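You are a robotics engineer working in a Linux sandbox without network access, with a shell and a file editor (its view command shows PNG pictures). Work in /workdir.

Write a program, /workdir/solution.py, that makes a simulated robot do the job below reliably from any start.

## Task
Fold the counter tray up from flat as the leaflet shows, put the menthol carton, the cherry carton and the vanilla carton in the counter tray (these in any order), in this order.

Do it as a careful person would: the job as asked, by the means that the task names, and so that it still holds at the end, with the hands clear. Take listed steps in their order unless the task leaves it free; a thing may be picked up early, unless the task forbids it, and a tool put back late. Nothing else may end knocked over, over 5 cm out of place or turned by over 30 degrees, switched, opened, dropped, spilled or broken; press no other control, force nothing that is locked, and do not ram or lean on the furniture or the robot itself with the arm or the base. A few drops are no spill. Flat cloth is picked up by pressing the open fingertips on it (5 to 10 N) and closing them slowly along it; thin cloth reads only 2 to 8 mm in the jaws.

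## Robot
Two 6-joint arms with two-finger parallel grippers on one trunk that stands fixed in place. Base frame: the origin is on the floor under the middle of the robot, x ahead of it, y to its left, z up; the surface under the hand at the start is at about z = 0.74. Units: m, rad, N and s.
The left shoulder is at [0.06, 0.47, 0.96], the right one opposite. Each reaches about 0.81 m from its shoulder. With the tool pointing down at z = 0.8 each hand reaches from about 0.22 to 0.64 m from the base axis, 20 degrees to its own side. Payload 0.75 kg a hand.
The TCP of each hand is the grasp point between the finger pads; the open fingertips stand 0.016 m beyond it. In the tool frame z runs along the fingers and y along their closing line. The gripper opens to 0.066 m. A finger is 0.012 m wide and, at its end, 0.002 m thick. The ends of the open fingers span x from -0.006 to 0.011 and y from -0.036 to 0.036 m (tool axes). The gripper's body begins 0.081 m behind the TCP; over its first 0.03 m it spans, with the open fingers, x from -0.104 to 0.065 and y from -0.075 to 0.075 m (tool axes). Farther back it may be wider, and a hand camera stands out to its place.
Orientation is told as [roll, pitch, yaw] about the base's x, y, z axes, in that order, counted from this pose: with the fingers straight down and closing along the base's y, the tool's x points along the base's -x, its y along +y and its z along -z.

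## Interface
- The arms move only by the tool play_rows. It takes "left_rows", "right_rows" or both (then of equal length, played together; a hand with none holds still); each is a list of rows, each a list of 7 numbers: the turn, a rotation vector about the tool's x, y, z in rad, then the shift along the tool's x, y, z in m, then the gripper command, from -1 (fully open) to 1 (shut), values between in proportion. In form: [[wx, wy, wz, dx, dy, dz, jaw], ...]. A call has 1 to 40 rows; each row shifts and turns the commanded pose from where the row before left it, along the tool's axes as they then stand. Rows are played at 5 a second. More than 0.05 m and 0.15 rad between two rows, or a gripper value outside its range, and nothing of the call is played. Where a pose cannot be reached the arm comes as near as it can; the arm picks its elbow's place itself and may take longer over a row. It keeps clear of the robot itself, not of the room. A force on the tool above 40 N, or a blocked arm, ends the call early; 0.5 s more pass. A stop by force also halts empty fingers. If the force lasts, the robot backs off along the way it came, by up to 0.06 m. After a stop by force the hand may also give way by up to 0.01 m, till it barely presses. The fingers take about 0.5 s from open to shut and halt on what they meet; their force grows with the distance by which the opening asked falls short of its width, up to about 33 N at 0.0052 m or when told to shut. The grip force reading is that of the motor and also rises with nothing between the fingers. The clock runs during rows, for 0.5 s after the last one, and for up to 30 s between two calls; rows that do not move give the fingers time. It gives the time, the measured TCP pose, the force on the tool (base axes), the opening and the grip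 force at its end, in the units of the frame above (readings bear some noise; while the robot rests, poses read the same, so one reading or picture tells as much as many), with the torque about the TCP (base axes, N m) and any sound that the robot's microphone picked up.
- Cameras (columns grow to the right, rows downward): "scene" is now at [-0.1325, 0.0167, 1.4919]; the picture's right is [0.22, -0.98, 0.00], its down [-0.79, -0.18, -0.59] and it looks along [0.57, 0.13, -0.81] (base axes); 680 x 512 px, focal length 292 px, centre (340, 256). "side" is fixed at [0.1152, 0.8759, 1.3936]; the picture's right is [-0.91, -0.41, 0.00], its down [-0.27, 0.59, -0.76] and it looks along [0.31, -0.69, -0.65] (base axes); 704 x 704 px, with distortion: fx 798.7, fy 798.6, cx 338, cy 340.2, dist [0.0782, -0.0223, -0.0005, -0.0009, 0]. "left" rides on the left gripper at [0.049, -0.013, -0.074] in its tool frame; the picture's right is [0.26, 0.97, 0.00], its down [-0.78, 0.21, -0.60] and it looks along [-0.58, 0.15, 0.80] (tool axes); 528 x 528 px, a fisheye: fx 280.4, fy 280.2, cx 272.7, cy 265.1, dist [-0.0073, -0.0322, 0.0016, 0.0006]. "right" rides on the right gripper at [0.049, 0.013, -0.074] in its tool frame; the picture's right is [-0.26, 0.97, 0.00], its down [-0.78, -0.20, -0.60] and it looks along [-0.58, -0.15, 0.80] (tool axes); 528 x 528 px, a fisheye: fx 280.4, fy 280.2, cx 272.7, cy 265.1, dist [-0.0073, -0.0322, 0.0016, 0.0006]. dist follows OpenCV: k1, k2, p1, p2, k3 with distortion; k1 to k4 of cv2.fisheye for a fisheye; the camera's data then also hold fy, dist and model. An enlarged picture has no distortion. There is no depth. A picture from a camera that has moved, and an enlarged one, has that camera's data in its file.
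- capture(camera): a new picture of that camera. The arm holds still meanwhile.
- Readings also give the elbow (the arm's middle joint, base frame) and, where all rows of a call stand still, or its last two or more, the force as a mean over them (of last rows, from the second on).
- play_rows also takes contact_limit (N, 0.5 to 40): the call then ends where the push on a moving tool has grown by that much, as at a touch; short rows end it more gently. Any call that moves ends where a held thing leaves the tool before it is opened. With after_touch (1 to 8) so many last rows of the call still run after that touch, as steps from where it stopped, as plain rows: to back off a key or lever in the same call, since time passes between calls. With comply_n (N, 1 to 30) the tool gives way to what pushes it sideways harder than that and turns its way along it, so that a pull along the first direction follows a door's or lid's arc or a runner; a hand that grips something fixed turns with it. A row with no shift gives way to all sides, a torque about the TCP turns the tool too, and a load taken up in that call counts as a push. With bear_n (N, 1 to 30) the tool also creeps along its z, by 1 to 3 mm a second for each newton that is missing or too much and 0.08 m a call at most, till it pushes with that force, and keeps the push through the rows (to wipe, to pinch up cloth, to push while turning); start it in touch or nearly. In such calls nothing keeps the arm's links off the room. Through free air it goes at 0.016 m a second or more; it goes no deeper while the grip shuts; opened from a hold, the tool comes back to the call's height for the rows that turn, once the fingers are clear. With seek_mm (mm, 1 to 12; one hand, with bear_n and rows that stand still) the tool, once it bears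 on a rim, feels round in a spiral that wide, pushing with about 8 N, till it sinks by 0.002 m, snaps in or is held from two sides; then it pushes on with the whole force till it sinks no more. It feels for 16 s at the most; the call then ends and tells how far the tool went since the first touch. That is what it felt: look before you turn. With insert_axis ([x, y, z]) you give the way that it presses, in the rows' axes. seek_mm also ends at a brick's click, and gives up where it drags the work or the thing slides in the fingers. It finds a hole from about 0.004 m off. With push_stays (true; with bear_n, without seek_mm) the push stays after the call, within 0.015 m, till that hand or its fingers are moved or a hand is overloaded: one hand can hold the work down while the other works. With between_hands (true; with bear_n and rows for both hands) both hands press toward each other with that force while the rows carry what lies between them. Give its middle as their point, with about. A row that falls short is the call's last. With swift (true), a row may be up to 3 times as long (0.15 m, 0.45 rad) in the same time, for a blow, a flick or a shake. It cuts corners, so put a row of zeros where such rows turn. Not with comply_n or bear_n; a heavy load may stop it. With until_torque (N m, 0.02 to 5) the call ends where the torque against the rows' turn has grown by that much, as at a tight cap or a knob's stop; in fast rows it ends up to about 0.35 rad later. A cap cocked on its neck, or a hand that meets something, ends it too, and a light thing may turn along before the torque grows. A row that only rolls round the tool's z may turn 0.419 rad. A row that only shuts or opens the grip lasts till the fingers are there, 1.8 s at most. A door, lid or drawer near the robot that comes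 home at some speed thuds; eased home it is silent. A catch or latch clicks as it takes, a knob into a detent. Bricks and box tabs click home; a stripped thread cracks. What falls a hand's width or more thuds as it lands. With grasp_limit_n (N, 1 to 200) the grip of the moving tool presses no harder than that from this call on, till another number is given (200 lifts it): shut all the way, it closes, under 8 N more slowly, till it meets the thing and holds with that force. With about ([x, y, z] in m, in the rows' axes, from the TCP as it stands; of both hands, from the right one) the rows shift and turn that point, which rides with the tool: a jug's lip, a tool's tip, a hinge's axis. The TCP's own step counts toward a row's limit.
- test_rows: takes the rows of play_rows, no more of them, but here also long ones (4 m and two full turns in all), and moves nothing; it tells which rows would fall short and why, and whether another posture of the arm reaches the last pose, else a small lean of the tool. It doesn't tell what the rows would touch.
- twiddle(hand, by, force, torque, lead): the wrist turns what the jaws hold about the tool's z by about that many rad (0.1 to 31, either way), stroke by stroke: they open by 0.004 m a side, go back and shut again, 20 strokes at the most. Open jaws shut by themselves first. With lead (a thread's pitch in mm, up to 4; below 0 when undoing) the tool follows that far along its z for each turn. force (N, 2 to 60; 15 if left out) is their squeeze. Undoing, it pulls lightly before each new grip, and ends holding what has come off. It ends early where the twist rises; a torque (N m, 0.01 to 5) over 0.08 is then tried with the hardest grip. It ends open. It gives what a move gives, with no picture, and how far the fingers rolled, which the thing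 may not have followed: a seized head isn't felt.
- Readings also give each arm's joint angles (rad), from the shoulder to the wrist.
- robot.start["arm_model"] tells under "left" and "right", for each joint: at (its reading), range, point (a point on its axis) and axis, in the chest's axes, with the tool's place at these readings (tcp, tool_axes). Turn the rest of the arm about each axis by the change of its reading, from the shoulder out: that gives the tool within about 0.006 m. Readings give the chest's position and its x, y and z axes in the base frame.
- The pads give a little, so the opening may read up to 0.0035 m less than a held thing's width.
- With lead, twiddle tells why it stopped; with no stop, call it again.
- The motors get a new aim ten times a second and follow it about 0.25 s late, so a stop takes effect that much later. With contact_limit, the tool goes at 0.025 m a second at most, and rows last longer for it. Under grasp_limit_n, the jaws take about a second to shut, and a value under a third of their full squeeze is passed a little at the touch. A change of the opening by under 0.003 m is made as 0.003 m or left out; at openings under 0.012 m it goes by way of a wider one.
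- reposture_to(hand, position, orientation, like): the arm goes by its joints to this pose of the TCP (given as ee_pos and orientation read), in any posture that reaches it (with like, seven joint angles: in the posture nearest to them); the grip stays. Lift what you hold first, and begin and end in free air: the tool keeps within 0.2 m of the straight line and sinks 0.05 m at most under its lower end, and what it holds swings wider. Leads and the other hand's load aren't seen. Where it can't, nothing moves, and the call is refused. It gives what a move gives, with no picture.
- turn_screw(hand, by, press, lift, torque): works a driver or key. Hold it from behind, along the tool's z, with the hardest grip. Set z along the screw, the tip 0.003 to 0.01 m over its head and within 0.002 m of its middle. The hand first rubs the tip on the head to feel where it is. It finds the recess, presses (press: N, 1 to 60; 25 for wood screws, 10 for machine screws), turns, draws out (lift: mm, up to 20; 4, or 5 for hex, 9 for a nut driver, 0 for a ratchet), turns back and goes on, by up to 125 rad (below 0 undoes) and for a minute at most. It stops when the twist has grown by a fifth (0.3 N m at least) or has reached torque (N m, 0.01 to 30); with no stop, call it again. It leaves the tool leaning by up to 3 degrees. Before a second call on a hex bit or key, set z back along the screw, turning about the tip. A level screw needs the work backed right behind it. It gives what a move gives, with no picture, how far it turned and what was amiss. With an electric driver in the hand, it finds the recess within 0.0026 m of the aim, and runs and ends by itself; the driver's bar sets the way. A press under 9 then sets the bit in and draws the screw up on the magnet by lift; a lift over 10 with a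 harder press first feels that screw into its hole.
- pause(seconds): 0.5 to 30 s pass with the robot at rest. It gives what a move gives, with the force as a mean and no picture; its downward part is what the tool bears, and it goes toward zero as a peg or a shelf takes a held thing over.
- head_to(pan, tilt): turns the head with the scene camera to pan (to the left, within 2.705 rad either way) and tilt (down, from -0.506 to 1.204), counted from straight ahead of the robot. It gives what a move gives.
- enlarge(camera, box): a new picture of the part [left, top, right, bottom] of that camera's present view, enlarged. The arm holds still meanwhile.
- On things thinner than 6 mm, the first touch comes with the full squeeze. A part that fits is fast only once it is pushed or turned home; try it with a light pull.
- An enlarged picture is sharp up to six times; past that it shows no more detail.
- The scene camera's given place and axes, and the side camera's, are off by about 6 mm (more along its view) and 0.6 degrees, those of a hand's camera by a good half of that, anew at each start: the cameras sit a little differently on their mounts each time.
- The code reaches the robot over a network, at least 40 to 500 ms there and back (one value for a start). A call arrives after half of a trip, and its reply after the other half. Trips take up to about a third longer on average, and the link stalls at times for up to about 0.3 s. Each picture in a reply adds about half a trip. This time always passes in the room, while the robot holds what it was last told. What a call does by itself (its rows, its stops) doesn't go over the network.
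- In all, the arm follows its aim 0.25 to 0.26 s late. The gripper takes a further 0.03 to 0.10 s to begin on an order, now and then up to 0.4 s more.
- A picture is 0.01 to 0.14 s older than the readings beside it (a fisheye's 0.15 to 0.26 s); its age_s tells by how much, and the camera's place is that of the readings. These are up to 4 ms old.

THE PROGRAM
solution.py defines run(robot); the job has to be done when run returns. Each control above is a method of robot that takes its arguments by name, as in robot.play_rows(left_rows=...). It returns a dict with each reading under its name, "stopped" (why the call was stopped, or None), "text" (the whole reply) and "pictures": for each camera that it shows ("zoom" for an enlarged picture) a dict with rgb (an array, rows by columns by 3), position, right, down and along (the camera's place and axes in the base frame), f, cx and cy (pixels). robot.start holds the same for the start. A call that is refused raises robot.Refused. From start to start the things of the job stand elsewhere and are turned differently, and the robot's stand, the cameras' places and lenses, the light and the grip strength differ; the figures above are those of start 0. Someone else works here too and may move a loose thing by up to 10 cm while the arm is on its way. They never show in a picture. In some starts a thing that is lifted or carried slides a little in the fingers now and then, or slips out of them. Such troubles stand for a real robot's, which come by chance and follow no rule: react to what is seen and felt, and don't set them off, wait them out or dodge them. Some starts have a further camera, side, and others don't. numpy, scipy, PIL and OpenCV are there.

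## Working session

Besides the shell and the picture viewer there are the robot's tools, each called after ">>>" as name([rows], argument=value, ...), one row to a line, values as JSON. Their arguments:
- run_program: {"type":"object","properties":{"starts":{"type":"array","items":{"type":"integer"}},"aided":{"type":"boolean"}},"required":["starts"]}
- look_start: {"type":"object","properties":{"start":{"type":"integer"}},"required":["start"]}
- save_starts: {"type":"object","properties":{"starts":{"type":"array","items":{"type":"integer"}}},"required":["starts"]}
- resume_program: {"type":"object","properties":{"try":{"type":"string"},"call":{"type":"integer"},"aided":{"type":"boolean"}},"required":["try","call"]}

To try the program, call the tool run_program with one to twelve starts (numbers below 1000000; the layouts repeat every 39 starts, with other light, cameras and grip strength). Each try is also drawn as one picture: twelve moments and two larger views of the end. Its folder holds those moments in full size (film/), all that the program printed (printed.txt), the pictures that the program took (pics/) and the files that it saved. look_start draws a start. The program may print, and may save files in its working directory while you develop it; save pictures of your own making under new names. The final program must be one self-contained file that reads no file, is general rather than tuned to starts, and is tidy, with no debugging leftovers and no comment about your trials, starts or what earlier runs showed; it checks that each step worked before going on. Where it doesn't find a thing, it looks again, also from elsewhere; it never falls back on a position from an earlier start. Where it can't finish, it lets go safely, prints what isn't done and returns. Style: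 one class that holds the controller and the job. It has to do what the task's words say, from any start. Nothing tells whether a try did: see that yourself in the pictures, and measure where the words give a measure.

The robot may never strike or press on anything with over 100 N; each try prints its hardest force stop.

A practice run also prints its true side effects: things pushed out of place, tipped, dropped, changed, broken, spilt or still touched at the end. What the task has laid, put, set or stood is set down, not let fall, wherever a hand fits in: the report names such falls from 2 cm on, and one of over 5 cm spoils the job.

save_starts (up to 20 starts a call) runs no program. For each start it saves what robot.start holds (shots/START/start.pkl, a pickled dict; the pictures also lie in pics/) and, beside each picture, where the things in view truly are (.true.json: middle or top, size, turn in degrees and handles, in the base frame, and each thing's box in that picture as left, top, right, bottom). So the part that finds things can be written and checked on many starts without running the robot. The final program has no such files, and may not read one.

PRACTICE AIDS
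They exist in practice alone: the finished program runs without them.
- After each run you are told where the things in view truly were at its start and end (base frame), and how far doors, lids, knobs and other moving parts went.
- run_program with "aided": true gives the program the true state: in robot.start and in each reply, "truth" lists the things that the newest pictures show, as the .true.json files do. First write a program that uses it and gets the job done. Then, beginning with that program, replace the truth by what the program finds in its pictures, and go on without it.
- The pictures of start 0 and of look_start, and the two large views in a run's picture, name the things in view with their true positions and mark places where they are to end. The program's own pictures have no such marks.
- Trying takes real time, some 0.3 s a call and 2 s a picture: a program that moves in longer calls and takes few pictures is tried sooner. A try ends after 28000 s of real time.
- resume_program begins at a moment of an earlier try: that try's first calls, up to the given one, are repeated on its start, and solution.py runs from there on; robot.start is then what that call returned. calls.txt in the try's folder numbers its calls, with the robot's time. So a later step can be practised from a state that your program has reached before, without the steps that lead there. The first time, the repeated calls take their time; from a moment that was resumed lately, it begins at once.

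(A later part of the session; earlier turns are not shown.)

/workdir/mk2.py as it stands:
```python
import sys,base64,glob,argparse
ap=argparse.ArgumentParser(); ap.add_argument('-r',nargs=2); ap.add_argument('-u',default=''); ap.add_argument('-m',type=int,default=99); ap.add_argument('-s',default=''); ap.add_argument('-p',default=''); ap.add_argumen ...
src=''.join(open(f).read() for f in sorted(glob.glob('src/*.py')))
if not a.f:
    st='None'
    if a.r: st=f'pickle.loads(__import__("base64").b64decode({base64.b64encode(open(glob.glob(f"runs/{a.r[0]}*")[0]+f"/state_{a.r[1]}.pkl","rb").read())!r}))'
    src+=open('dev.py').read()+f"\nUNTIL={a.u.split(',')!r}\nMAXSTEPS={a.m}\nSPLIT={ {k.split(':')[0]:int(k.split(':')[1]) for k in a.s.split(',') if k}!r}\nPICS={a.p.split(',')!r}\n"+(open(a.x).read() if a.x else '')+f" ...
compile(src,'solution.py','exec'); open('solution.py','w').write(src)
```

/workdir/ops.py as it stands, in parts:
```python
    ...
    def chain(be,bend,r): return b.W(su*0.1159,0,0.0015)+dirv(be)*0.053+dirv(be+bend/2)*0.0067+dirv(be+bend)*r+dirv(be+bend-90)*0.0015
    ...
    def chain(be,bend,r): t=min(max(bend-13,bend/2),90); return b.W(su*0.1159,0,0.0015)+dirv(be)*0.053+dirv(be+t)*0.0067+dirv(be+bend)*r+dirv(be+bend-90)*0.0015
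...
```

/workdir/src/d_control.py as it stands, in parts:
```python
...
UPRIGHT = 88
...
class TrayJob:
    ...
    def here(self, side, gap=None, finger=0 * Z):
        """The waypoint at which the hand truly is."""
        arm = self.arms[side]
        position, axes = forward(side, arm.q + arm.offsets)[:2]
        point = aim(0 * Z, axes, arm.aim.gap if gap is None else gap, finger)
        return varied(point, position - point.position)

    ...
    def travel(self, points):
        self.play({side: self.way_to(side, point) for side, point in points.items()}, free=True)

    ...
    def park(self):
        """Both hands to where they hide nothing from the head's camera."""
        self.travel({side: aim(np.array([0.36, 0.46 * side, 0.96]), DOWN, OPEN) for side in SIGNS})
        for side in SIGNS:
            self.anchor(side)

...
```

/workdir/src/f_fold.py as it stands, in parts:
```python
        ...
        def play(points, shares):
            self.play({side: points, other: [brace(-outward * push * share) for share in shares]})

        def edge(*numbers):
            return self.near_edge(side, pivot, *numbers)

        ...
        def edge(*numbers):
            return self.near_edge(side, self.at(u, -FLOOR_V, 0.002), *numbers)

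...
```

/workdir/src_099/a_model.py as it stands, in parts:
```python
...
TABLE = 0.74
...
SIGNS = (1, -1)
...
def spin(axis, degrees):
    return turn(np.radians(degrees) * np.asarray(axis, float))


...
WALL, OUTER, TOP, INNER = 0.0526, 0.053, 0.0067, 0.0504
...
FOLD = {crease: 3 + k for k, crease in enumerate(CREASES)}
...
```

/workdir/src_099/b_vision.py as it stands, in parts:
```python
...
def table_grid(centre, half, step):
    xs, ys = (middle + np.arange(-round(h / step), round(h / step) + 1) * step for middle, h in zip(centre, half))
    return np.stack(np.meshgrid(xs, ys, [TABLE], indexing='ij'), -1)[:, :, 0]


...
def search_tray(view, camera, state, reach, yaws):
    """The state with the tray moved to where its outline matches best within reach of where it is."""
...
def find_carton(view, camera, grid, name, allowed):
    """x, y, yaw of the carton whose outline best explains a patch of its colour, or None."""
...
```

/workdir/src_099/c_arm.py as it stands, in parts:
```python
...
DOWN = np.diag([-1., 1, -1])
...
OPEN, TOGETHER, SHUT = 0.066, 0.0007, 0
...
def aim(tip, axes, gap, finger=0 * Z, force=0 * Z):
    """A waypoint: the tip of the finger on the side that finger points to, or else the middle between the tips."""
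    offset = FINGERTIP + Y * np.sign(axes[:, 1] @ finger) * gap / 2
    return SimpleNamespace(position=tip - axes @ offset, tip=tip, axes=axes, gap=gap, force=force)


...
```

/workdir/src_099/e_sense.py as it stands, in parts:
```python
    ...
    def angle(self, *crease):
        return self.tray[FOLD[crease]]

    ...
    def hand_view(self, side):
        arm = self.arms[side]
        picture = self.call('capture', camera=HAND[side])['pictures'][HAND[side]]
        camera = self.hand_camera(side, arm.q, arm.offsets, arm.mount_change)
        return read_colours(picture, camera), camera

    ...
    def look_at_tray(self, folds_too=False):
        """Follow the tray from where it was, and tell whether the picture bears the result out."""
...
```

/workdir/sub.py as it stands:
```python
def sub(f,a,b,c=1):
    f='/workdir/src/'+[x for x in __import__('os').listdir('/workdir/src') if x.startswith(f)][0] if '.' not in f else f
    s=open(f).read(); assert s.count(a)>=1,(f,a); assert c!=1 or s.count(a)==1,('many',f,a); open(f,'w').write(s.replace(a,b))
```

```bash
cd /workdir && for r in 080_start0 080_start13 080_start17 080_start32 088_start27; do echo == $r; grep -B3 -A5 'not held well' runs/$r/log.txt | grep -v 'MARK\|LOOK' | cut -c1-130 | sed -E 's/ (bw|fw|[lr][bf]e|[lr]ow|[lr]wt|[lr]iw)=[0-9.]+//g'; done; grep -h 'thud' runs/0[89]*/log.txt | sort | uniq -c; grep -c 'out of reach' runs/0[89][05-8]_*/log.txt | grep -v ':0'; grep -c 'nothing to press' runs/0[89][05-8]_*/log.txt | grep -v ':0'
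```

```text
== 080_start0
  34 go<move_carton r@[-278,125,25] e[0.8 1.5 6.5] F[0,2,3] g66 
  35 move_carton<put_aside r@[-278,125,25] e[ 0.4 -1.6  1.1] F[-4,-5,3] g42 (502,354,101,t0)
  37 move_carton<put_aside r@[-658,192,43] e[ 0.1 -0.2 -0.2] F[-10,-2,2] g0 
put_aside: the menthol carton is not held well
  38 let_go<recover r@[-658,192,43] e[-0.2 -0.9 -0.1] F[-8,-2,2] g8 (502,354,101,t0)
  39 lift<let_go r@[-658,192,115] e[-0.3 -0.8 -4.4] F[0,-1,-4] g8 (502,354,101,t0)
  cartons m(367,98,24) c(308,-302,0) v(453,-106,40) unseen [] stand [ 64.2 -15.6  67.8  25.6] bench [390.   0.  90.]
== 080_start13
  34 go<move_carton r@[-274,-100,65] e[0.3 0.7 1.8] F[3,2,3] g66 
  35 go<move_carton r@[-274,-100,25] e[-0.2 -0.2 -0.2] F[3,2,3] g66 
  36 move_carton<put_aside r@[-274,-100,25] e[-1.8 -2.3 -4.2] F[-2,-2,2] g0 (386,96,83,t0)
put_aside: the vanilla carton is not held well
  37 let_go<recover r@[-274,-100,25] e[-1.8 -2.1 -4.3] F[-6,-4,2] g8 (386,96,83,t0)
  38 lift<let_go r@[-274,-100,97] e[-0.2 -0.2 -2. ] F[-2,-1,-5] g8 (386,96,83,t0)
  cartons m(635,397,41) c(674,-112,149) v(547,-171,122) unseen [] stand [74.6 -0.8 76.6 40. ] bench [390.   0.  90.]
== 080_start17
  497 go<move_carton l@[367,-243,65] e[ 0.9 -0.7 -0.1] F[3,-1,3] g66 
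  498 go<move_carton l@[367,-243,25] e[ 0.7 -0.5  0. ] F[1,1,3] g66 
  499 move_carton<put_in l@[367,-243,25] e[-1.5 -1.1 -3.3] F[-12,1,2] g0 (405,6,89,t0) lwt
put_in: the menthol carton is not held well
  500 let_go<recover l@[367,-243,25] e[-1.2 -0.9 -3.6] F[-2,1,2] g8 (405,6,89,t0) r
  501 lift<let_go l@[367,-243,97] e[ 0.6  0.1 -0.5] F[4,-2,-3] g8 (405,6,89,t0) rbe
  502 travel<park l@[455,63,220] e[-0.7 -2.8 -1. ] F[8,-2,0] g66 r@[-465,37,220] e[-0.9  0.3 -3. ] F[1,0,2] g66 
== 080_start32
  521 go<move_carton r@[-333,26,25] e[ 0.1  0.9 -0.2] F[2,0,3] g66 
  522 move_carton<put_in r@[-333,26,25] e[-0.6  0.8 -1.4] F[0,0,2] g46 (395,0,90,t0)
  523 move_carton<put_in r@[0,0,100] e[-1.9  0.3  0.5] F[-12,-15,0] g0 
put_in: the vanilla carton is not held well
  524 let_go<recover r@[0,0,100] e[-1.5  1.5  1.2] F[-5,-7,1] g8 (395,0,90,t0) rbe=
  525 lift<let_go r@[0,0,172] e[-2.   0.1  1. ] F[-8,-13,-2] g8 (395,0,90,t0)
  526 travel<park l@[459,34,220] e[-0.3  0.9  2. ] F[2,0,-4] g66 r@[-461,40,220] e[3.  2.1 3.3] F[9,1,0] g66 
== 088_start27
  34 go<move_carton l@[177,-201,65] e[-0.7 -0.6  1.2] F[2,-1,3] g66 
  35 go<move_carton l@[177,-201,25] e[0.1 0.4 0.6] F[2,-1,3] g66 
  36 move_carton<put_aside l@[177,-201,25] e[-1.6  1.5 -3.3] F[-1,1,1] g0 (319,15,100,t0)
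put_aside: the menthol carton is not held well
  37 let_go<recover l@[177,-201,25] e[-1.5  1.6 -4.3] F[3,-2,1] g8 (319,15,100,t0)
  38 lift<let_go l@[177,-201,97] e[ 0.2  1.9 -2.2] F[-1,0,-5] g8 (319,15,100,t0)
  cartons m(474,289,148) c(484,-221,162) v(450,-342,137) unseen [] stand [ 63.4 -14.   57.4  26.8] bench [395.   0.  90.]
runs/080_start26/log.txt:14
runs/080_start13/log.txt:2
runs/080_start26/log.txt:2
runs/080_start31/log.txt:2
```

```bash
cd /workdir && for r in runs/095_* runs/088_*; do echo -n "$(basename $r): "; grep '^STEP' $r/log.txt | sed -E 's/^STEP [0-9]+ t=[0-9]+ real=[0-9]+ //' | tr -d "()' " | sort | uniq -c | awk '$1>1{printf "%s x%s; ", $2, $1}'; echo; done; grep -A1 -B1 "crease_wall'" runs/095_start9/log.txt | grep LOOK | cut -c1-150
```

```text
095_start10: crack, x3; crease_wall,-1 x4; crease_wall,1 x3; 
095_start12: crease_wall,-1 x4; crease_wall,1 x3; move_tray, x3; put_in,vanilla x2; roll_end,-1 x2; roll_end,1 x2; seat_end,-1 x2; seat_end,1 x2; 
095_start15: crease_wall,-1 x3; crease_wall,1 x4; move_tray, x5; roll_end,-1 x9; scoop_wall,-1 x2; seat_end,-1 x2; set_wall,-1 x3; 
095_start20: crease_wall,-1 x3; crease_wall,1 x3; move_tray, x3; roll_end,-1 x3; roll_end,1 x2; seat_end,-1 x2; seat_end,1 x2; 
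095_start30: crease_wall,-1 x3; crease_wall,1 x3; move_tray, x4; roll_end,-1 x3; scoop_wall,-1 x2; seat_end,-1 x2; 
095_start38: crease_wall,-1 x4; crease_wall,1 x2; move_tray, x6; roll_end,-1 x9; set_wall,-1 x2; 
095_start4: crease_wall,-1 x4; crease_wall,1 x3; move_tray, x3; 
095_start6: crease_wall,-1 x4; crease_wall,1 x4; move_tray, x3; 
095_start65: crease_wall,-1 x4; crease_wall,1 x4; move_tray, x2; put_in,vanilla x9; roll_end,1 x3; seat_end,1 x2; 
095_start7: move_tray, x9; 
095_start8: crease_wall,-1 x4; crease_wall,1 x2; roll_end,-1 x2; seat_end,-1 x2; 
095_start9: crease_wall,-1 x4; crease_wall,1 x5; move_tray, x5; roll_end,-1 x2; roll_end,1 x2; scoop_wall,-1 x3; seat_end,-1 x2; seat_end,1 x2; 
088_start11: crease_wall,-1 x4; crease_wall,1 x3; move_tray, x2; put_in,cherry x2; roll_end,1 x4; set_wall,-1 x3; 
088_start16: crack, x2; crease_wall,-1 x4; crease_wall,1 x3; move_tray, x2; put_in,menthol x2; 
088_start2: crease_wall,-1 x3; crease_wall,1 x4; move_tray, x3; 
088_start20: crease_wall,-1 x3; crease_wall,1 x3; move_tray, x3; roll_end,1 x9; set_wall,-1 x3; set_wall,1 x3; 
088_start27: crease_wall,-1 x3; crease_wall,1 x3; move_tray, x3; 
088_start30: 
088_start38: 
088_start4: 
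088_start53: crease_wall,-1 x4; crease_wall,1 x3; move_tray, x2; 
088_start65: crease_wall,-1 x4; crease_wall,1 x3; fold_ear,-1,-1 x2; move_tray, x4; raise_end,-1 x2; roll_end,-1 x9; 
088_start7: crack, x2; crease_wall,-1 x3; crease_wall,1 x4; fold_ear,-1,-1 x2; move_tray, x3; raise_end,-1 x9; roll_end,-1 x2; roll_end,1 x5; set_wall,-1 x3; 
088_start71: crease_wall,-1 x4; crease_wall,1 x3; move_tray, x2; 
 LOOK 231 True (388.5,-1.9,91.4) bw=65.2 fw=50.3 | true (380,-1,91,t0) bw=48 fw=66
 LOOK 252 True (386.7,-2.3,92.0) bw=65.3 fw=85.4 rfe=-14.2 lfe=-14.9 | true (378,-1,92,t0) bw=85 fw=66 lbe=-14 rbe=-14
 LOOK 270 True (385.9,-2.4,92.3) bw=65.3 fw=86.5 rfe=-13.9 lfe=-14.7 | true (377,-2,92,t0) bw=86 fw=66 lbe=-14 rbe=-14
 LOOK 288 True (384.5,-2.5,92.8) bw=65.2 fw=88.0 rfe=-17.3 lfe=-17.7 | true (376,-2,92,t0) bw=87 fw=66 lbe=-17 rbe=-17
 LOOK 307 True (383.8,-2.2,93.1) bw=65.2 fw=90.2 rfe=-30.8 lfe=-30.7 | true (375,-1,93,t0) bw=89 fw=66 lbe=-30 rbe=-30
 LOOK 329 True (383.8,-2.6,93.0) bw=84.7 fw=90.7 rbe=-18.2 rfe=-30.4 lbe=-19.0 lfe=-30.6 | true (374,-2,93,t0) bw=89 fw=86 lbe=-30 lfe=-19 rbe=-30 rfe
 LOOK 348 True (383.3,-3.6,92.9) bw=85.6 fw=90.7 rbe=-18.3 rfe=-30.2 lbe=-19.1 lfe=-30.6 | true (374,-3,93,t0) bw=89 fw=87 lbe=-30 lfe=-19 rbe=-30 rfe
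 LOOK 366 True (383.3,-3.9,92.9) bw=87.1 fw=90.7 rbe=-20.5 rfe=-30.5 lbe=-21.5 lfe=-30.6 | true (374,-3,93,t0) bw=89 fw=88 lbe=-30 lfe=-22 rbe=-30 rfe
 LOOK 396 True (392.6,0.8,90.1) bw=87.6 fw=90.4 rbe=-28.8 rfe=-30.5 lbe=-30.1 lfe=-30.4 | true (383,2,90,t0) bw=89 fw=89 lbe=-30 lfe=-30 rbe=-30 rfe=-
```

```bash
cd /workdir && for r in 095_start10 088_start16 088_start7; do echo == $r; awk '/STEP.*crack/{p=1} /STEP.*raise_near/{p=0} p' runs/$r/log.txt | grep 'crack<\|LOOK\|STEP\|press<' | grep -v 'lift<' | awk '/press</{l=$0; next} {if(l){print l; l=""}; print}' | cut -c1-190; done
```

```text
== 095_start10
STEP 80 t=116 real=122 ('crack',)
  86 press<hold_down l@[9,-80,8] e[ 1.1  0.5 -1.4] F[14,-11,22] g0 (393,-4,93,t0)
  90 crack<attempt r@[-60,113,-3] e[-6.1 -1.6 -1.3] F[-24,-17,12] g40 l@[8,-79,8] e[ 1.3  0.7 -1.5] F[0,4,18] g0 (393,-4,93,t0)
  91 crack<attempt r@[-60,113,-3] e[-5.9 -1.6 -1.3] F[-25,-17,12] g40 l@[8,-79,8] e[ 1.3  0.7 -1.5] F[0,4,17] g0 (393,-4,93,t0)
  92 crack<attempt r@[-60,113,-3] e[-5.9 -1.6 -1.3] F[-23,-10,13] g40 l@[8,-79,8] e[ 1.   0.8 -1.6] F[2,4,17] g0 (393,-4,93,t0)
  93 crack<attempt r@[-60,110,28] e[14.3 -4.6  1.7] F[3,2,3] g40 l@[8,-79,8] e[ 2.   1.7 -1.5] F[4,3,20] g0 (394,-4,94,t0)
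  94 crack<attempt r@[-60,122,30] e[ 1.   0.6 -0.7] F[4,8,-3] g40 l@[8,-79,8] e[ 1.8  0.9 -1.3] F[-8,5,7] g0 (394,-4,94,t0)
 LOOK 100 True (401.3,-8.6,93.5)  | true (394,-4,94,t0)
STEP 100 t=148 real=151 ('crack',)
  106 press<hold_down l@[8,-78,7] e[ 0.1  0.9 -0.5] F[12,-10,19] g0 (394,-4,94,t0)
  110 crack<attempt r@[-60,113,-3] e[-8.2 -2.7 -0.6] F[-25,-22,15] g41 l@[9,-77,7] e[ 0.3  1.3 -0.6] F[13,-5,18] g0 (394,-4,94,t0)
  111 crack<attempt r@[-60,113,-3] e[-8.1 -2.8 -0.6] F[-27,-21,14] g41 l@[9,-77,7] e[ 0.3  1.2 -0.6] F[6,2,18] g0 (394,-4,94,t0)
  112 crack<attempt r@[-60,113,-3] e[-8.  -2.8 -0.5] F[-27,-17,17] g41 l@[9,-77,7] e[ 0.3  1.2 -0.7] F[6,1,17] g0 (394,-4,94,t0)
  113 crack<attempt r@[-60,110,27] e[12.8 -3.8  1.4] F[1,3,3] g40 l@[9,-77,7] e[-0.2  1.1 -0.3] F[6,2,19] g0 (394,-4,94,t0)
  114 crack<attempt r@[-60,122,29] e[ 0.9  1.9 -0. ] F[4,9,-5] g40 l@[9,-77,7] e[-1.   0.5 -0.4] F[-9,6,6] g0 (393,-4,94,t0)
 LOOK 120 True (399.9,-8.4,93.6)  | true (393,-4,94,t0)
STEP 120 t=180 real=172 ('crack',)
  126 press<hold_down l@[9,-80,8] e[ 1.   0.9 -1.4] F[9,-9,21] g0 (393,-4,94,t0)
  130 crack<attempt r@[-60,113,0] e[-2.2 -0.8 -0.2] F[-19,-14,9] g42 l@[8,-80,8] e[ 1.1  0.9 -1.5] F[7,0,21] g0 (393,-4,94,t0)
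  131 crack<attempt r@[-60,110,31] e[-1.9 -1.2 -1.6] F[-8,-1,6] g42 l@[8,-80,8] e[ 1.5  1.2 -1.5] F[5,1,20] g0 (394,-3,94,t9) fw=9 low=2 row=2
  132 crack<attempt r@[-60,122,33] e[0.9 1.  0.5] F[5,10,-4] g40 l@[8,-80,8] e[ 1.6  1.1 -1.4] F[-11,10,19] g0 (394,-3,94,t9) fw=9 low=2 row=2
 LOOK 138 True (401.1,-8.1,93.6) fw=7.3 | true (394,-4,94,t0) fw=9
== 088_start16
STEP 93 t=166 real=108 ('crack',)
  99 press<hold_down l@[8,-83,11] e[-0.6  2.6 -5.5] F[0,-1,20] g0 (389,2,88,t0)
  103 crack<attempt r@[-60,113,2] e[-0.7 -0.5  0.3] F[-16,-11,4] g42 l@[8,-83,11] e[-0.4  2.7 -5.7] F[6,0,21] g0 (389,2,88,t0)
  104 crack<attempt r@[-60,110,32] e[11.9 -2.7  2.4] F[1,2,3] g40 l@[8,-83,11] e[-0.8  2.8 -5.5] F[7,-1,22] g0 (388,2,88,t0)
  105 crack<attempt r@[-60,122,34] e[1.6 0.5 3. ] F[5,9,-4] g40 l@[8,-83,11] e[-0.6  2.6 -5.6] F[4,-3,21] g0 (388,2,88,t0)
 LOOK 111 True (393.5,-1.4,88.3)  | true (389,2,88,t0)
STEP 111 t=200 real=125 ('crack',)
  117 press<hold_down l@[8,-82,10] e[-1.8  1.4 -4.7] F[2,-1,19] g0 (389,2,88,t0)
  121 crack<attempt r@[-60,113,1] e[-0.7 -0.5 -0. ] F[-14,-6,7] g42 l@[8,-82,10] e[-1.6  1.4 -4.9] F[14,-7,24] g0 (389,2,88,t0)
  122 crack<attempt r@[-60,110,32] e[-0.6 -0.7 -1.1] F[-8,1,5] g42 l@[8,-82,10] e[-1.3  1.5 -4.9] F[7,-1,20] g0 (390,2,88,t9) bw=9 fw=2 low=2 row=2
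  123 crack<attempt r@[-60,122,34] e[ 1.2 -0.5  0.4] F[6,9,-3] g40 l@[8,-82,10] e[-1.2  1.2 -4.8] F[-5,4,19] g0 (390,2,88,t9) bw=9 low=2 row=2
 LOOK 129 True (396.1,-1.1,88.0) fw=8.4 | true (391,2,88,t0) bw=9
== 088_start7
STEP 113 t=179 real=116 ('crack',)
  119 press<hold_down l@[8,-82,13] e[-1.5  2.8 -7.3] F[1,-2,20] g0 (398,-2,89,t0)
  123 crack<attempt r@[-60,113,3] e[-0.6  0.7  0.4] F[-16,-10,5] g41 l@[8,-81,13] e[-1.4  3.  -7.5] F[16,-8,19] g0 (398,-2,89,t0)
  124 crack<attempt r@[-60,113,3] e[-0.4  0.6  0.2] F[-18,-11,6] g42 l@[8,-81,13] e[-1.4  3.  -7.5] F[14,-8,20] g0 (398,-2,89,t0)
  125 crack<attempt r@[-60,110,34] e[15.5 -4.   1.9] F[2,3,3] g40 l@[8,-81,13] e[-1.6  3.1 -7.3] F[12,-4,20] g0 (398,-2,89,t1)
  126 crack<attempt r@[-60,122,36] e[2.1 1.3 1.4] F[5,9,-4] g40 l@[8,-81,13] e[-1.8  2.8 -7.3] F[5,-7,7] g0 (398,-2,89,t1)
 LOOK 132 True (399.9,-11.5,88.3)  | true (398,0,89,t0) bw=2
STEP 132 t=211 real=131 ('crack',)
  138 press<hold_down l@[11,-79,6] e[-0.4  0.5 -1.1] F[10,-10,22] g0 (397,1,89,t2) bw=2
  142 crack<attempt r@[-60,113,3] e[-2.7  1.1  1.2] F[-13,-6,3] g41 l@[10,-76,6] e[ 0.3  0.8 -1.2] F[2,3,20] g0 (398,0,89,t2) bw=2
  143 crack<attempt r@[-60,113,3] e[-1.6  0.2  0.4] F[-17,-8,3] g41 l@[10,-76,6] e[ 0.6  1.  -1.2] F[12,-4,20] g0 (398,0,90,t1)
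  144 crack<attempt r@[-60,110,34] e[0.7 1.7 1.5] F[-8,1,5] g41 l@[10,-76,6] e[ 0.7  1.2 -1.2] F[6,-1,21] g0 (400,0,90,t12) bw=12 fw=2 low=2 row=2
  145 crack<attempt r@[-60,122,36] e[1.8 3.7 3.1] F[6,10,-5] g40 l@[10,-76,6] e[ 0.2  1.3 -1.3] F[6,-6,12] g0 (399,1,90,t10) bw=10 low=2 row=2
 LOOK 151 True (400.8,-9.7,89.1) fw=8.7 | true (398,2,90,t0) bw=10
```

```bash
cd /workdir && python3 - <<'E'
from sub import sub
sub('f_', """        push = 9
        play([edge(0, 0.003, 0, -1), edge(0, 0, 0, -2), edge(0, -0.001, push / 2, -2), edge(0, -0.002, push, -3)],
             (0, 0, 0.25, 0.5))
        # The finger gives a little under the push, which tells that the push has arrived.
        while arm.gap - gap < 0.0015 and push < 12:
""", """        def pushes():
            # The finger gives a little under the push, which tells that the push has arrived.
            return arm.gap - gap > 0.0015

        push = 9
        for _ in range(3):
            play([edge(0, 0.003, 0, -1), edge(0, 0, 0, -2), edge(0, -0.001, push / 2, -2), edge(0, -0.002, push, -3)],
                 (0, 0, 0.25, 0.5))
            if pushes() or (self.here(side).position - arm.aim.position) @ outward < 0.004:
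                break
            # The fingertip has stuck on the table, so come again a little higher.
            pivot += 0.0015 * Z
            play([edge(0, 0.005, 0, 2)] * 2, [0])
        while not pushes() and push < 12:
""")
sub('g_', """            if self.angle('wall', sv) > 88:
""", """            if self.angle('wall', sv) > UPRIGHT - max(self.tries[self.crease_wall, sv] - 4, 0):
""")
sub('d_', "MOST_TRIES = 8", "MOST_TRIES = 12")
E
python3 mk2.py -r 095_start10 95 -m 1
```

```text
(no output)
```

>>> resume_program(try="095_start10", call=95, aided=true)

```text
start 10: the program ran to its end; ended at 179 s after 23 calls; force stops 0; side effects: none; picture: runs/105_start10/film.png
truly, at the start (base frame, m): counter tray middle [0.465, -0.06, 0.741], turned 115.0 degrees; menthol carton middle [0.502, 0.412, 0.762], turned -85.0 degrees; counter tray inside top [0.461, -0.062, 0.743], turned 115.0 degrees; cherry carton middle [0.627, -0.285, 0.762], turned -143.0 degrees; vanilla carton middle [0.483, -0.341, 0.762], turned -174.0 degrees; counter tray left back ear middle [0.446, -0.224, 0.741], turned to 0.0 degrees (shut 90.0, open 0.0); counter tray back wall middle [0.385, -0.098, 0.741], turned to 0.0 degrees (shut 90.0, open 0.0); counter tray left outer wall middle [0.526, -0.189, 0.741], turned to 0.0 degrees (shut 90.0, open 0.0); counter tray right inner wall middle [0.378, 0.122, 0.741], turned to 0.0 degrees (shut 90.0, open 0.0); counter tray right wall top middle [0.391, 0.096, 0.741], turned to 0.0 degrees (shut 90.0, open 0.0); counter tray left wall top middle [0.538, -0.216, 0.741], turned to 0.0 degrees (shut 90.0, open 0.0); counter tray right back ear middle [0.327, 0.029, 0.741], turned to 0.0 degrees (shut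 90.0, open 0.0); counter tray right outer wall middle [0.404, 0.069, 0.741], turned to 0.0 degrees (shut 90.0, open 0.0); counter tray left inner wall middle [0.551, -0.243, 0.741], turned to 0.0 degrees (shut 90.0, open 0.0); counter tray right front ear middle [0.483, 0.103, 0.741], turned to 0.0 degrees (shut 90.0, open 0.0); counter tray left front ear middle [0.603, -0.149, 0.741], turned to 0.0 degrees (shut 90.0, open 0.0)
truly, at the end (base frame, m): counter tray middle [0.396, -0.004, 0.741], turned 94.0 degrees; menthol carton middle [0.502, 0.412, 0.762], turned -85.0 degrees; counter tray inside top [0.392, -0.004, 0.743], turned 94.0 degrees; cherry carton middle [0.627, -0.285, 0.762], turned -143.0 degrees; vanilla carton middle [0.483, -0.341, 0.762], turned -174.0 degrees; counter tray left inner wall middle [0.409, -0.205, 0.743], turned to -0.0 degrees (shut 90.0, open 0.0); counter tray right inner wall middle [0.382, 0.197, 0.743], turned to -0.0 degrees (shut 90.0, open 0.0); counter tray left wall top middle [0.407, -0.176, 0.742], turned to 0.6 degrees (shut 90.0, open 0.0); counter tray right wall top middle [0.384, 0.168, 0.742], turned to 0.6 degrees (shut 90.0, open 0.0); counter tray left back ear middle [0.319, -0.149, 0.742], turned to 0.1 degrees (shut 90.0, open 0.0); counter tray left outer wall middle [0.405, -0.146, 0.742], turned to 0.7 degrees (shut 90.0, open 0.0); counter tray right outer wall middle [0.386, 0.138, 0.742], turned to 0.7 degrees (shut 90.0, open 0.0); counter tray right back ear middle [0.3, 0.129, 0.742], turned to 0.0 degrees (shut 90.0, open 0.0); counter tray left front ear middle [0.491, -0.137, 0.746], turned to 0.1 degrees (shut 90.0, open 0.0); counter tray right front ear middle [0.473, 0.141, 0.746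], turned to 0.2 degrees (shut 90.0, open 0.0)
truly, parts that move: counter tray left back ear turns from 90 (shut) to 0 (open) degrees: 0 at the start, 0 to 0.1 on the way, 0.1 at the end; counter tray back wall turns from 90 (shut) to 0 (open) degrees: 0 at the start, 0 to 1.7 on the way, 1.2 at the end; counter tray left outer wall turns from 90 (shut) to 0 (open) degrees: 0 at the start, -0.1 to 2.1 on the way, 0.7 at the end; counter tray right inner wall turns from 90 (shut) to 0 (open) degrees: 0 at the start, 0 to 0 on the way, -0 at the end; counter tray right wall top turns from 90 (shut) to 0 (open) degrees: 0 at the start, 0 to 0.6 on the way, 0.6 at the end; counter tray left wall top turns from 90 (shut) to 0 (open) degrees: 0 at the start, 0 to 0.6 on the way, 0.6 at the end; counter tray right back ear turns from 90 (shut) to 0 (open) degrees: 0 at the start, 0 to 0.1 on the way, 0 at the end; counter tray right outer wall turns from 90 (shut) to 0 (open) degrees: 0 at the start, 0 to 2.4 on the way, 0.7 at the end
```

```bash
cd /workdir && grep -v 'press<\|travel<\|^  look.*True' $(ls -d runs/[0-9]* | tail -1)/log.txt | cut -c1-170
```

```text
MARK 95
 LOOK 100 True (401.3,-8.6,93.5)  | true (394,-4,94,t0)
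STEP 100 t=148 real=3 ('crack',)
  108 go<crack r@[-60,120,8] e[-1.  -1.2 -1.2] F[0,2,3] g40 
  109 go<crack r@[-60,120,-2] e[ 0.4 -1.4  2.4] F[-2,-2,14] g40 (394,-4,94,t0)
  110 crack<attempt r@[-60,113,1] e[-2.7 -1.9 -0.5] F[-16,-11,9] g42 l@[8,-79,8] e[ 0.3  0.8 -1.4] F[11,-4,19] g0 (394,-4,94,t0)
  111 crack<attempt r@[-60,110,31] e[-1.  -0.6 -0.9] F[-7,2,5] g42 l@[8,-79,8] e[ 0.8  1.4 -1.5] F[11,-3,19] g0 (395,-4,94,t11) bw=2 fw=11 low=2 row=2
  112 crack<attempt r@[-60,122,33] e[ 1.1  0.2 -0.7] F[4,9,-3] g40 l@[8,-79,8] e[ 0.9  1.1 -1.6] F[9,-5,21] g0 (395,-4,94,t9) fw=9 low=2 row=2
  113 lift<crack l@[8,-79,90] e[ 1.4 -0.4  1.1] F[-2,2,-5] g0 r@[-60,122,115] e[-0.5  0.2 -0.9] F[-1,-2,-5] g40 (396,-4,94,t0) fw=9
MARK 113
 LOOK 118 True (403.3,-8.5,93.2) fw=7.9 | true (396,-4,94,t0) fw=9
STEP 118 t=178 real=17 ('raise_near_wall',)
```

```bash
cd /workdir && grep -h 'go<crack' runs/095_*/log.txt runs/088_*/log.txt | grep ',-2\]' | cut -c1-90; grep 'go<crack' runs/095_start10/log.txt | cut -c1-90
```

```text
  89 go<crack r@[-60,120,-2] e[ 0.3 -1.6 -1.1] F[1,1,3] g40 (393,-4,93,t0)
  109 go<crack r@[-60,120,-2] e[-2.5 -5.  -1.8] F[-6,-10,8] g40 (394,-4,94,t0)
  129 go<crack r@[-60,120,-2] e[-0.2 -1.4  2. ] F[-2,-1,10] g40 (393,-4,94,t0)
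  120 go<crack r@[-60,120,-2] e[-1.9 -0.5  2.3] F[-2,-7,12] g40 (398,5,88,t0)
  118 go<crack r@[-60,120,-2] e[ 0.2 -1.8  2.4] F[-3,-4,13] g40 (395,-2,92,t0)
  136 go<crack r@[-60,120,-2] e[-1.   0.   1.9] F[-2,-4,10] g40 (389,3,88,t0)
  134 go<crack r@[-60,120,-2] e[ 0.6 -4.7  2.6] F[-6,-15,14] g40 (396,-7,91,t0)
  135 go<crack r@[-60,120,-2] e[-0.1 -3.3  2.8] F[-6,-11,12] g40 (385,3,88,t0)
  118 go<crack r@[-60,120,-2] e[-1.3 -0.7  4.1] F[-5,-9,15] g40 (393,-1,88,t0)
  119 go<crack r@[-60,120,-2] e[ 2.5 -0.7  2.4] F[-1,1,9] g40 (393,4,89,t0)
  121 go<crack l@[60,120,-2] e[-0.8  1.9  4. ] F[-5,8,14] g41 (375,50,80,t0)
  121 go<crack r@[-60,120,-2] e[2.7 0.4 4.6] F[-3,-4,13] g40 (396,1,89,t0)
  89 go<crack r@[-60,120,-2] e[1.5 0.1 4.2] F[-3,-3,14] g40 (392,-3,92,t0)
  118 go<crack r@[-60,120,-2] e[-0.7 -3.3  2.7] F[-5,-9,12] g40 (385,2,88,t0)
  137 go<crack r@[-60,120,-2] e[-1.3 -3.3  1.4] F[-4,-10,10] g40 (387,2,90,t0)
  102 go<crack r@[-60,120,-2] e[1.  2.6 3.5] F[0,1,6] g40 (389,2,88,t0)
  120 go<crack r@[-60,120,-2] e[-1.9 -4.5  3.1] F[-5,-12,15] g40 (389,2,88,t0)
  103 go<crack r@[-60,120,-2] e[ 0.5 -2.2 -1.1] F[-1,0,2] g40 (392,1,91,t0)
  135 go<crack r@[-60,120,-2] e[1.8 0.6 1.9] F[0,0,13] g40 (389,2,88,t0)
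  131 go<crack r@[-60,120,-2] e[-1.2 -2.6  2.2] F[-4,-6,13] g40 (388,-2,91,t0)
  119 go<crack r@[-60,120,-2] e[-1.6 -4.1  2.1] F[-7,-11,14] g40 (381,-3,98,t0)
  90 go<crack l@[60,120,-2] e[0.5 3.9 4. ] F[-5,7,20] g41 (376,48,80,t0)
  122 go<crack r@[-60,120,-2] e[ 0.4 -3.4  4.7] F[-6,-10,16] g40 (398,-2,89,t0)
  141 go<crack r@[-60,120,-2] e[-1.4  2.3  4.9] F[-1,-2,10] g40 (397,1,89,t2) bw=2
  106 go<crack r@[-60,120,-2] e[ 1.7 -2.1  4.5] F[-3,-2,21] g40 (395,4,89,t0)
  88 go<crack r@[-60,120,8] e[-0.2 -1.4 -0.4] F[1,1,3] g40 
  89 go<crack r@[-60,120,-2] e[ 0.3 -1.6 -1.1] F[1,1,3] g40 (393,-4,93,t0)
  108 go<crack r@[-60,120,8] e[-0.7 -2.8 -1.5] F[2,3,3] g40 
  109 go<crack r@[-60,120,-2] e[-2.5 -5.  -1.8] F[-6,-10,8] g40 (394,-4,94,t0)
  128 go<crack r@[-60,120,8] e[0.3 0.7 1.1] F[2,3,2] g40 
  129 go<crack r@[-60,120,-2] e[-0.2 -1.4  2. ] F[-2,-1,10] g40 (393,-4,94,t0)
```

```bash
cd /workdir && python3 - <<'E'
from sub import sub
sub('f_', """            # The fingertip has stuck on the table, so come again a little higher.
            pivot += 0.0015 * Z
""", """            # The fingertip has caught on the table or its edge, so come again a little higher.
            pivot[2] = max(pivot[2], TABLE) + 0.001
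""")
sub('a_', "WALL, OUTER, TOP, INNER = 0.0526, 0.053, 0.0067, 0.0504", "WALL, OUTER, TOP = 0.0526, 0.053, 0.0067")
sub('e_', """        if self.tray is None or not self.look_at_tray(True):
            folds = np.zeros(len(FOLD)) if self.tray is None else self.tray[3:]
            self.tray = search_tray(view, camera, np.r_[0.42, 0, 90, folds], (0.25, 0.5), np.arange(0, 180, 4))
            if not self.look_at_tray(True):
                raise RuntimeError('the tray was not found')
""", """        if self.tray is not None and self.look_at_tray(True):
            return
        middle = np.r_[0.42, 0, 90, np.zeros(len(FOLD)) if self.tray is None else self.tray[3:]]
        for view, camera in itertools.chain([(view, camera)], self.look_around()):
            self.tray = search_tray(view, camera, middle, (0.25, 0.5), np.arange(0, 180, 4))
            if self.look_at_tray(True):
                return
        raise RuntimeError('the tray was not found')

    def look_around(self):
        \"\"\"Views of the table from above, part by part, through the hands' cameras.\"\"\"
        for y, side in itertools.product((0.12, 0.4), SIGNS):
            self.travel({side: aim(np.array([0.33, side * y, TABLE + 0.25]), spin(Y, 15) @ DOWN, OPEN)})
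            seen = self.hand_view(side)
            self.park()
            yield seen
""")
sub('g_', """        \"\"\"Look for a carton that the head does not see with the hands' cameras, from above.\"\"\"
        for side, y in itertools.product(SIGNS, (0.12, 0.4)):
            self.travel({side: aim(np.array([0.33, side * y, TABLE + 0.25]), spin(Y, 15) @ DOWN, OPEN)})
            pose = find_carton(*self.hand_view(side), table_grid((0.5, side * y), (0.3, 0.3), 0.002), name, lambda _: True)
            self.park()
            if pose is not None:
""", """        \"\"\"Look from elsewhere for a carton that the head does not see.\"\"\"
        for view, camera in self.look_around():
            pose = find_carton(view, camera, table_grid((0.5, camera[0][1]), (0.3, 0.3), 0.002), name)
            if pose is not None:
""")
sub('g_', "0.001), name, lambda _: True)", "0.001), name)")
sub('b_', "def find_carton(view, camera, grid, name, allowed):", "def find_carton(view, camera, grid, name, allowed=lambda _: True):")
E
cat src/*.py | awk 'length>120{print length": "NR": "$0}'
```

```text
123: 82:         edges += [(a + (b - a) * (k + 0.5) / count + z * Z, unit(b - a), teal[-1]) for k in range(count) for z in (0, top)]
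121: 371:     """Fit the tray's pose and its loose creases to a picture: once as if it had moved, once as if it had been folded."""
121: 418:     extent = cv2.fillConvexPoly(np.zeros(top.shape, 'u1'), cv2.convexHull(np.argwhere(top)[:, ::-1].astype('i4')), 1) > 0
123: 559:         (0.003, 0.002, 0.016), (0.003, 0.008, 0.002), (0.003, 0.014, -0.012), (-0.02, 0.026, -0.04), (0.02, 0.026, -0.04))]
121: 642:                 (np.array([3, 10, 3, 3, 4, 3]) + np.array([1, 1.3, 1.1, 1, 1, 0]) * np.abs(torques)) * 1e-3 + bias[:, 1])
125: 767:         self.play({side: line(self.arms[side].aim, varied(point, 0.009 * Z), 0.012) for side, point in points.items()}, True)
121: 937:                 position, axes = origin + frame @ local(placement, position), spin(Z, seen.tray[2] - placement[2]) @ axes
132: 958:                 tip = [np.clip(self.tray[0] - back, 0.3, 0.42), side * np.clip(side * self.tray[1] + aside, 0, 0.5), TABLE + height]
125: 959:                 point = aim(np.array(tip), spin(-side * X, outward) @ spin(-Y, backward) @ spin(-side * Z, yaw) @ DOWN, OPEN)
127: 1219:         path = [point(side, axes, start, share) for share in (0, 0.5, 1)] + [point(side, axes, a) for a in ramp(start, 104, 6)]
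130: 1236:             self.play({side: [point(side, axes, a, np.interp(a, [65, 125, 135, 146], [0, 7, 7, force]), 0.045 + 0.003 * (a > 135))
121: 1340:         tip = crease + np.interp(bend, [90, 150], [0.033, 0.045]) * along(outer + bend) - CARD / 2 * inward + PIVOT * out
121: 1345:         """A waypoint for the outer finger on an end flap's outer wall: its tip, or its pad if the wrist leans inward."""
121: 1356:             # A flap that was rolled before is hooked and may yet spring back, so each finger takes one of its two walls.
122: 1374:         """Pinch an inner wall upright. The hand rocks on its outer finger, so that the inner one lifts the tabs along."""
125: 1386:         back = [self.behind_flap(su, 90, 0.019, tilt, 0.0085 - 0.034 * sind(tilt)) for tilt in (0, 0, *ramp(0, -14, 2), -14)]
128: 1387:         self.play({side: [varied(point, gap=SHUT, force=-min(2 * k, 8) * Z) for k, point in enumerate(back)]}, grasp_limit_n=11)
123: 1405:         zones = [(at, size) for at in np.linspace(self.tray[:3], self.bench, 6) for size in ((0.24, 0.075), (0.18, 0.125))]
122: 1429:         """A hand, a grip and a place with which a carton can be taken and set down, or None; some may be gone by then."""
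125: 1437:             return all(self.is_clear(side, self.grip_on(at, grip, gap, height + up), name, *gone) for up in (0, 0.045, 0.09))
121: 1454:             near_tray = (np.abs(local(self.tray, point.tip)[:2]) < (0.2 if 'folded' in self.done else 0.31, 0.145)).all()
131: 1455:             near_carton = any(np.linalg.norm(pose[:2] - point.tip[:2]) < 0.12 for key, pose in self.cartons.items() if key != name)
123: 1521:         return np.abs(local(self.tray, carton_corners(pose))[:, 0] - self.slot_of(pose) * SLOT_PITCH).max() - CARTON[1] / 2
121: 1553:         free = [slot for slot in sorted((1, 0, -1), key=lambda slot: -slot * self.cartons[name][1]) if slot not in taken]
126: 1556:         making_room = ((key, free) for slot, key in taken.items() if self.plan_move(name, self.slot_poses([slot]), CARD, key))
```

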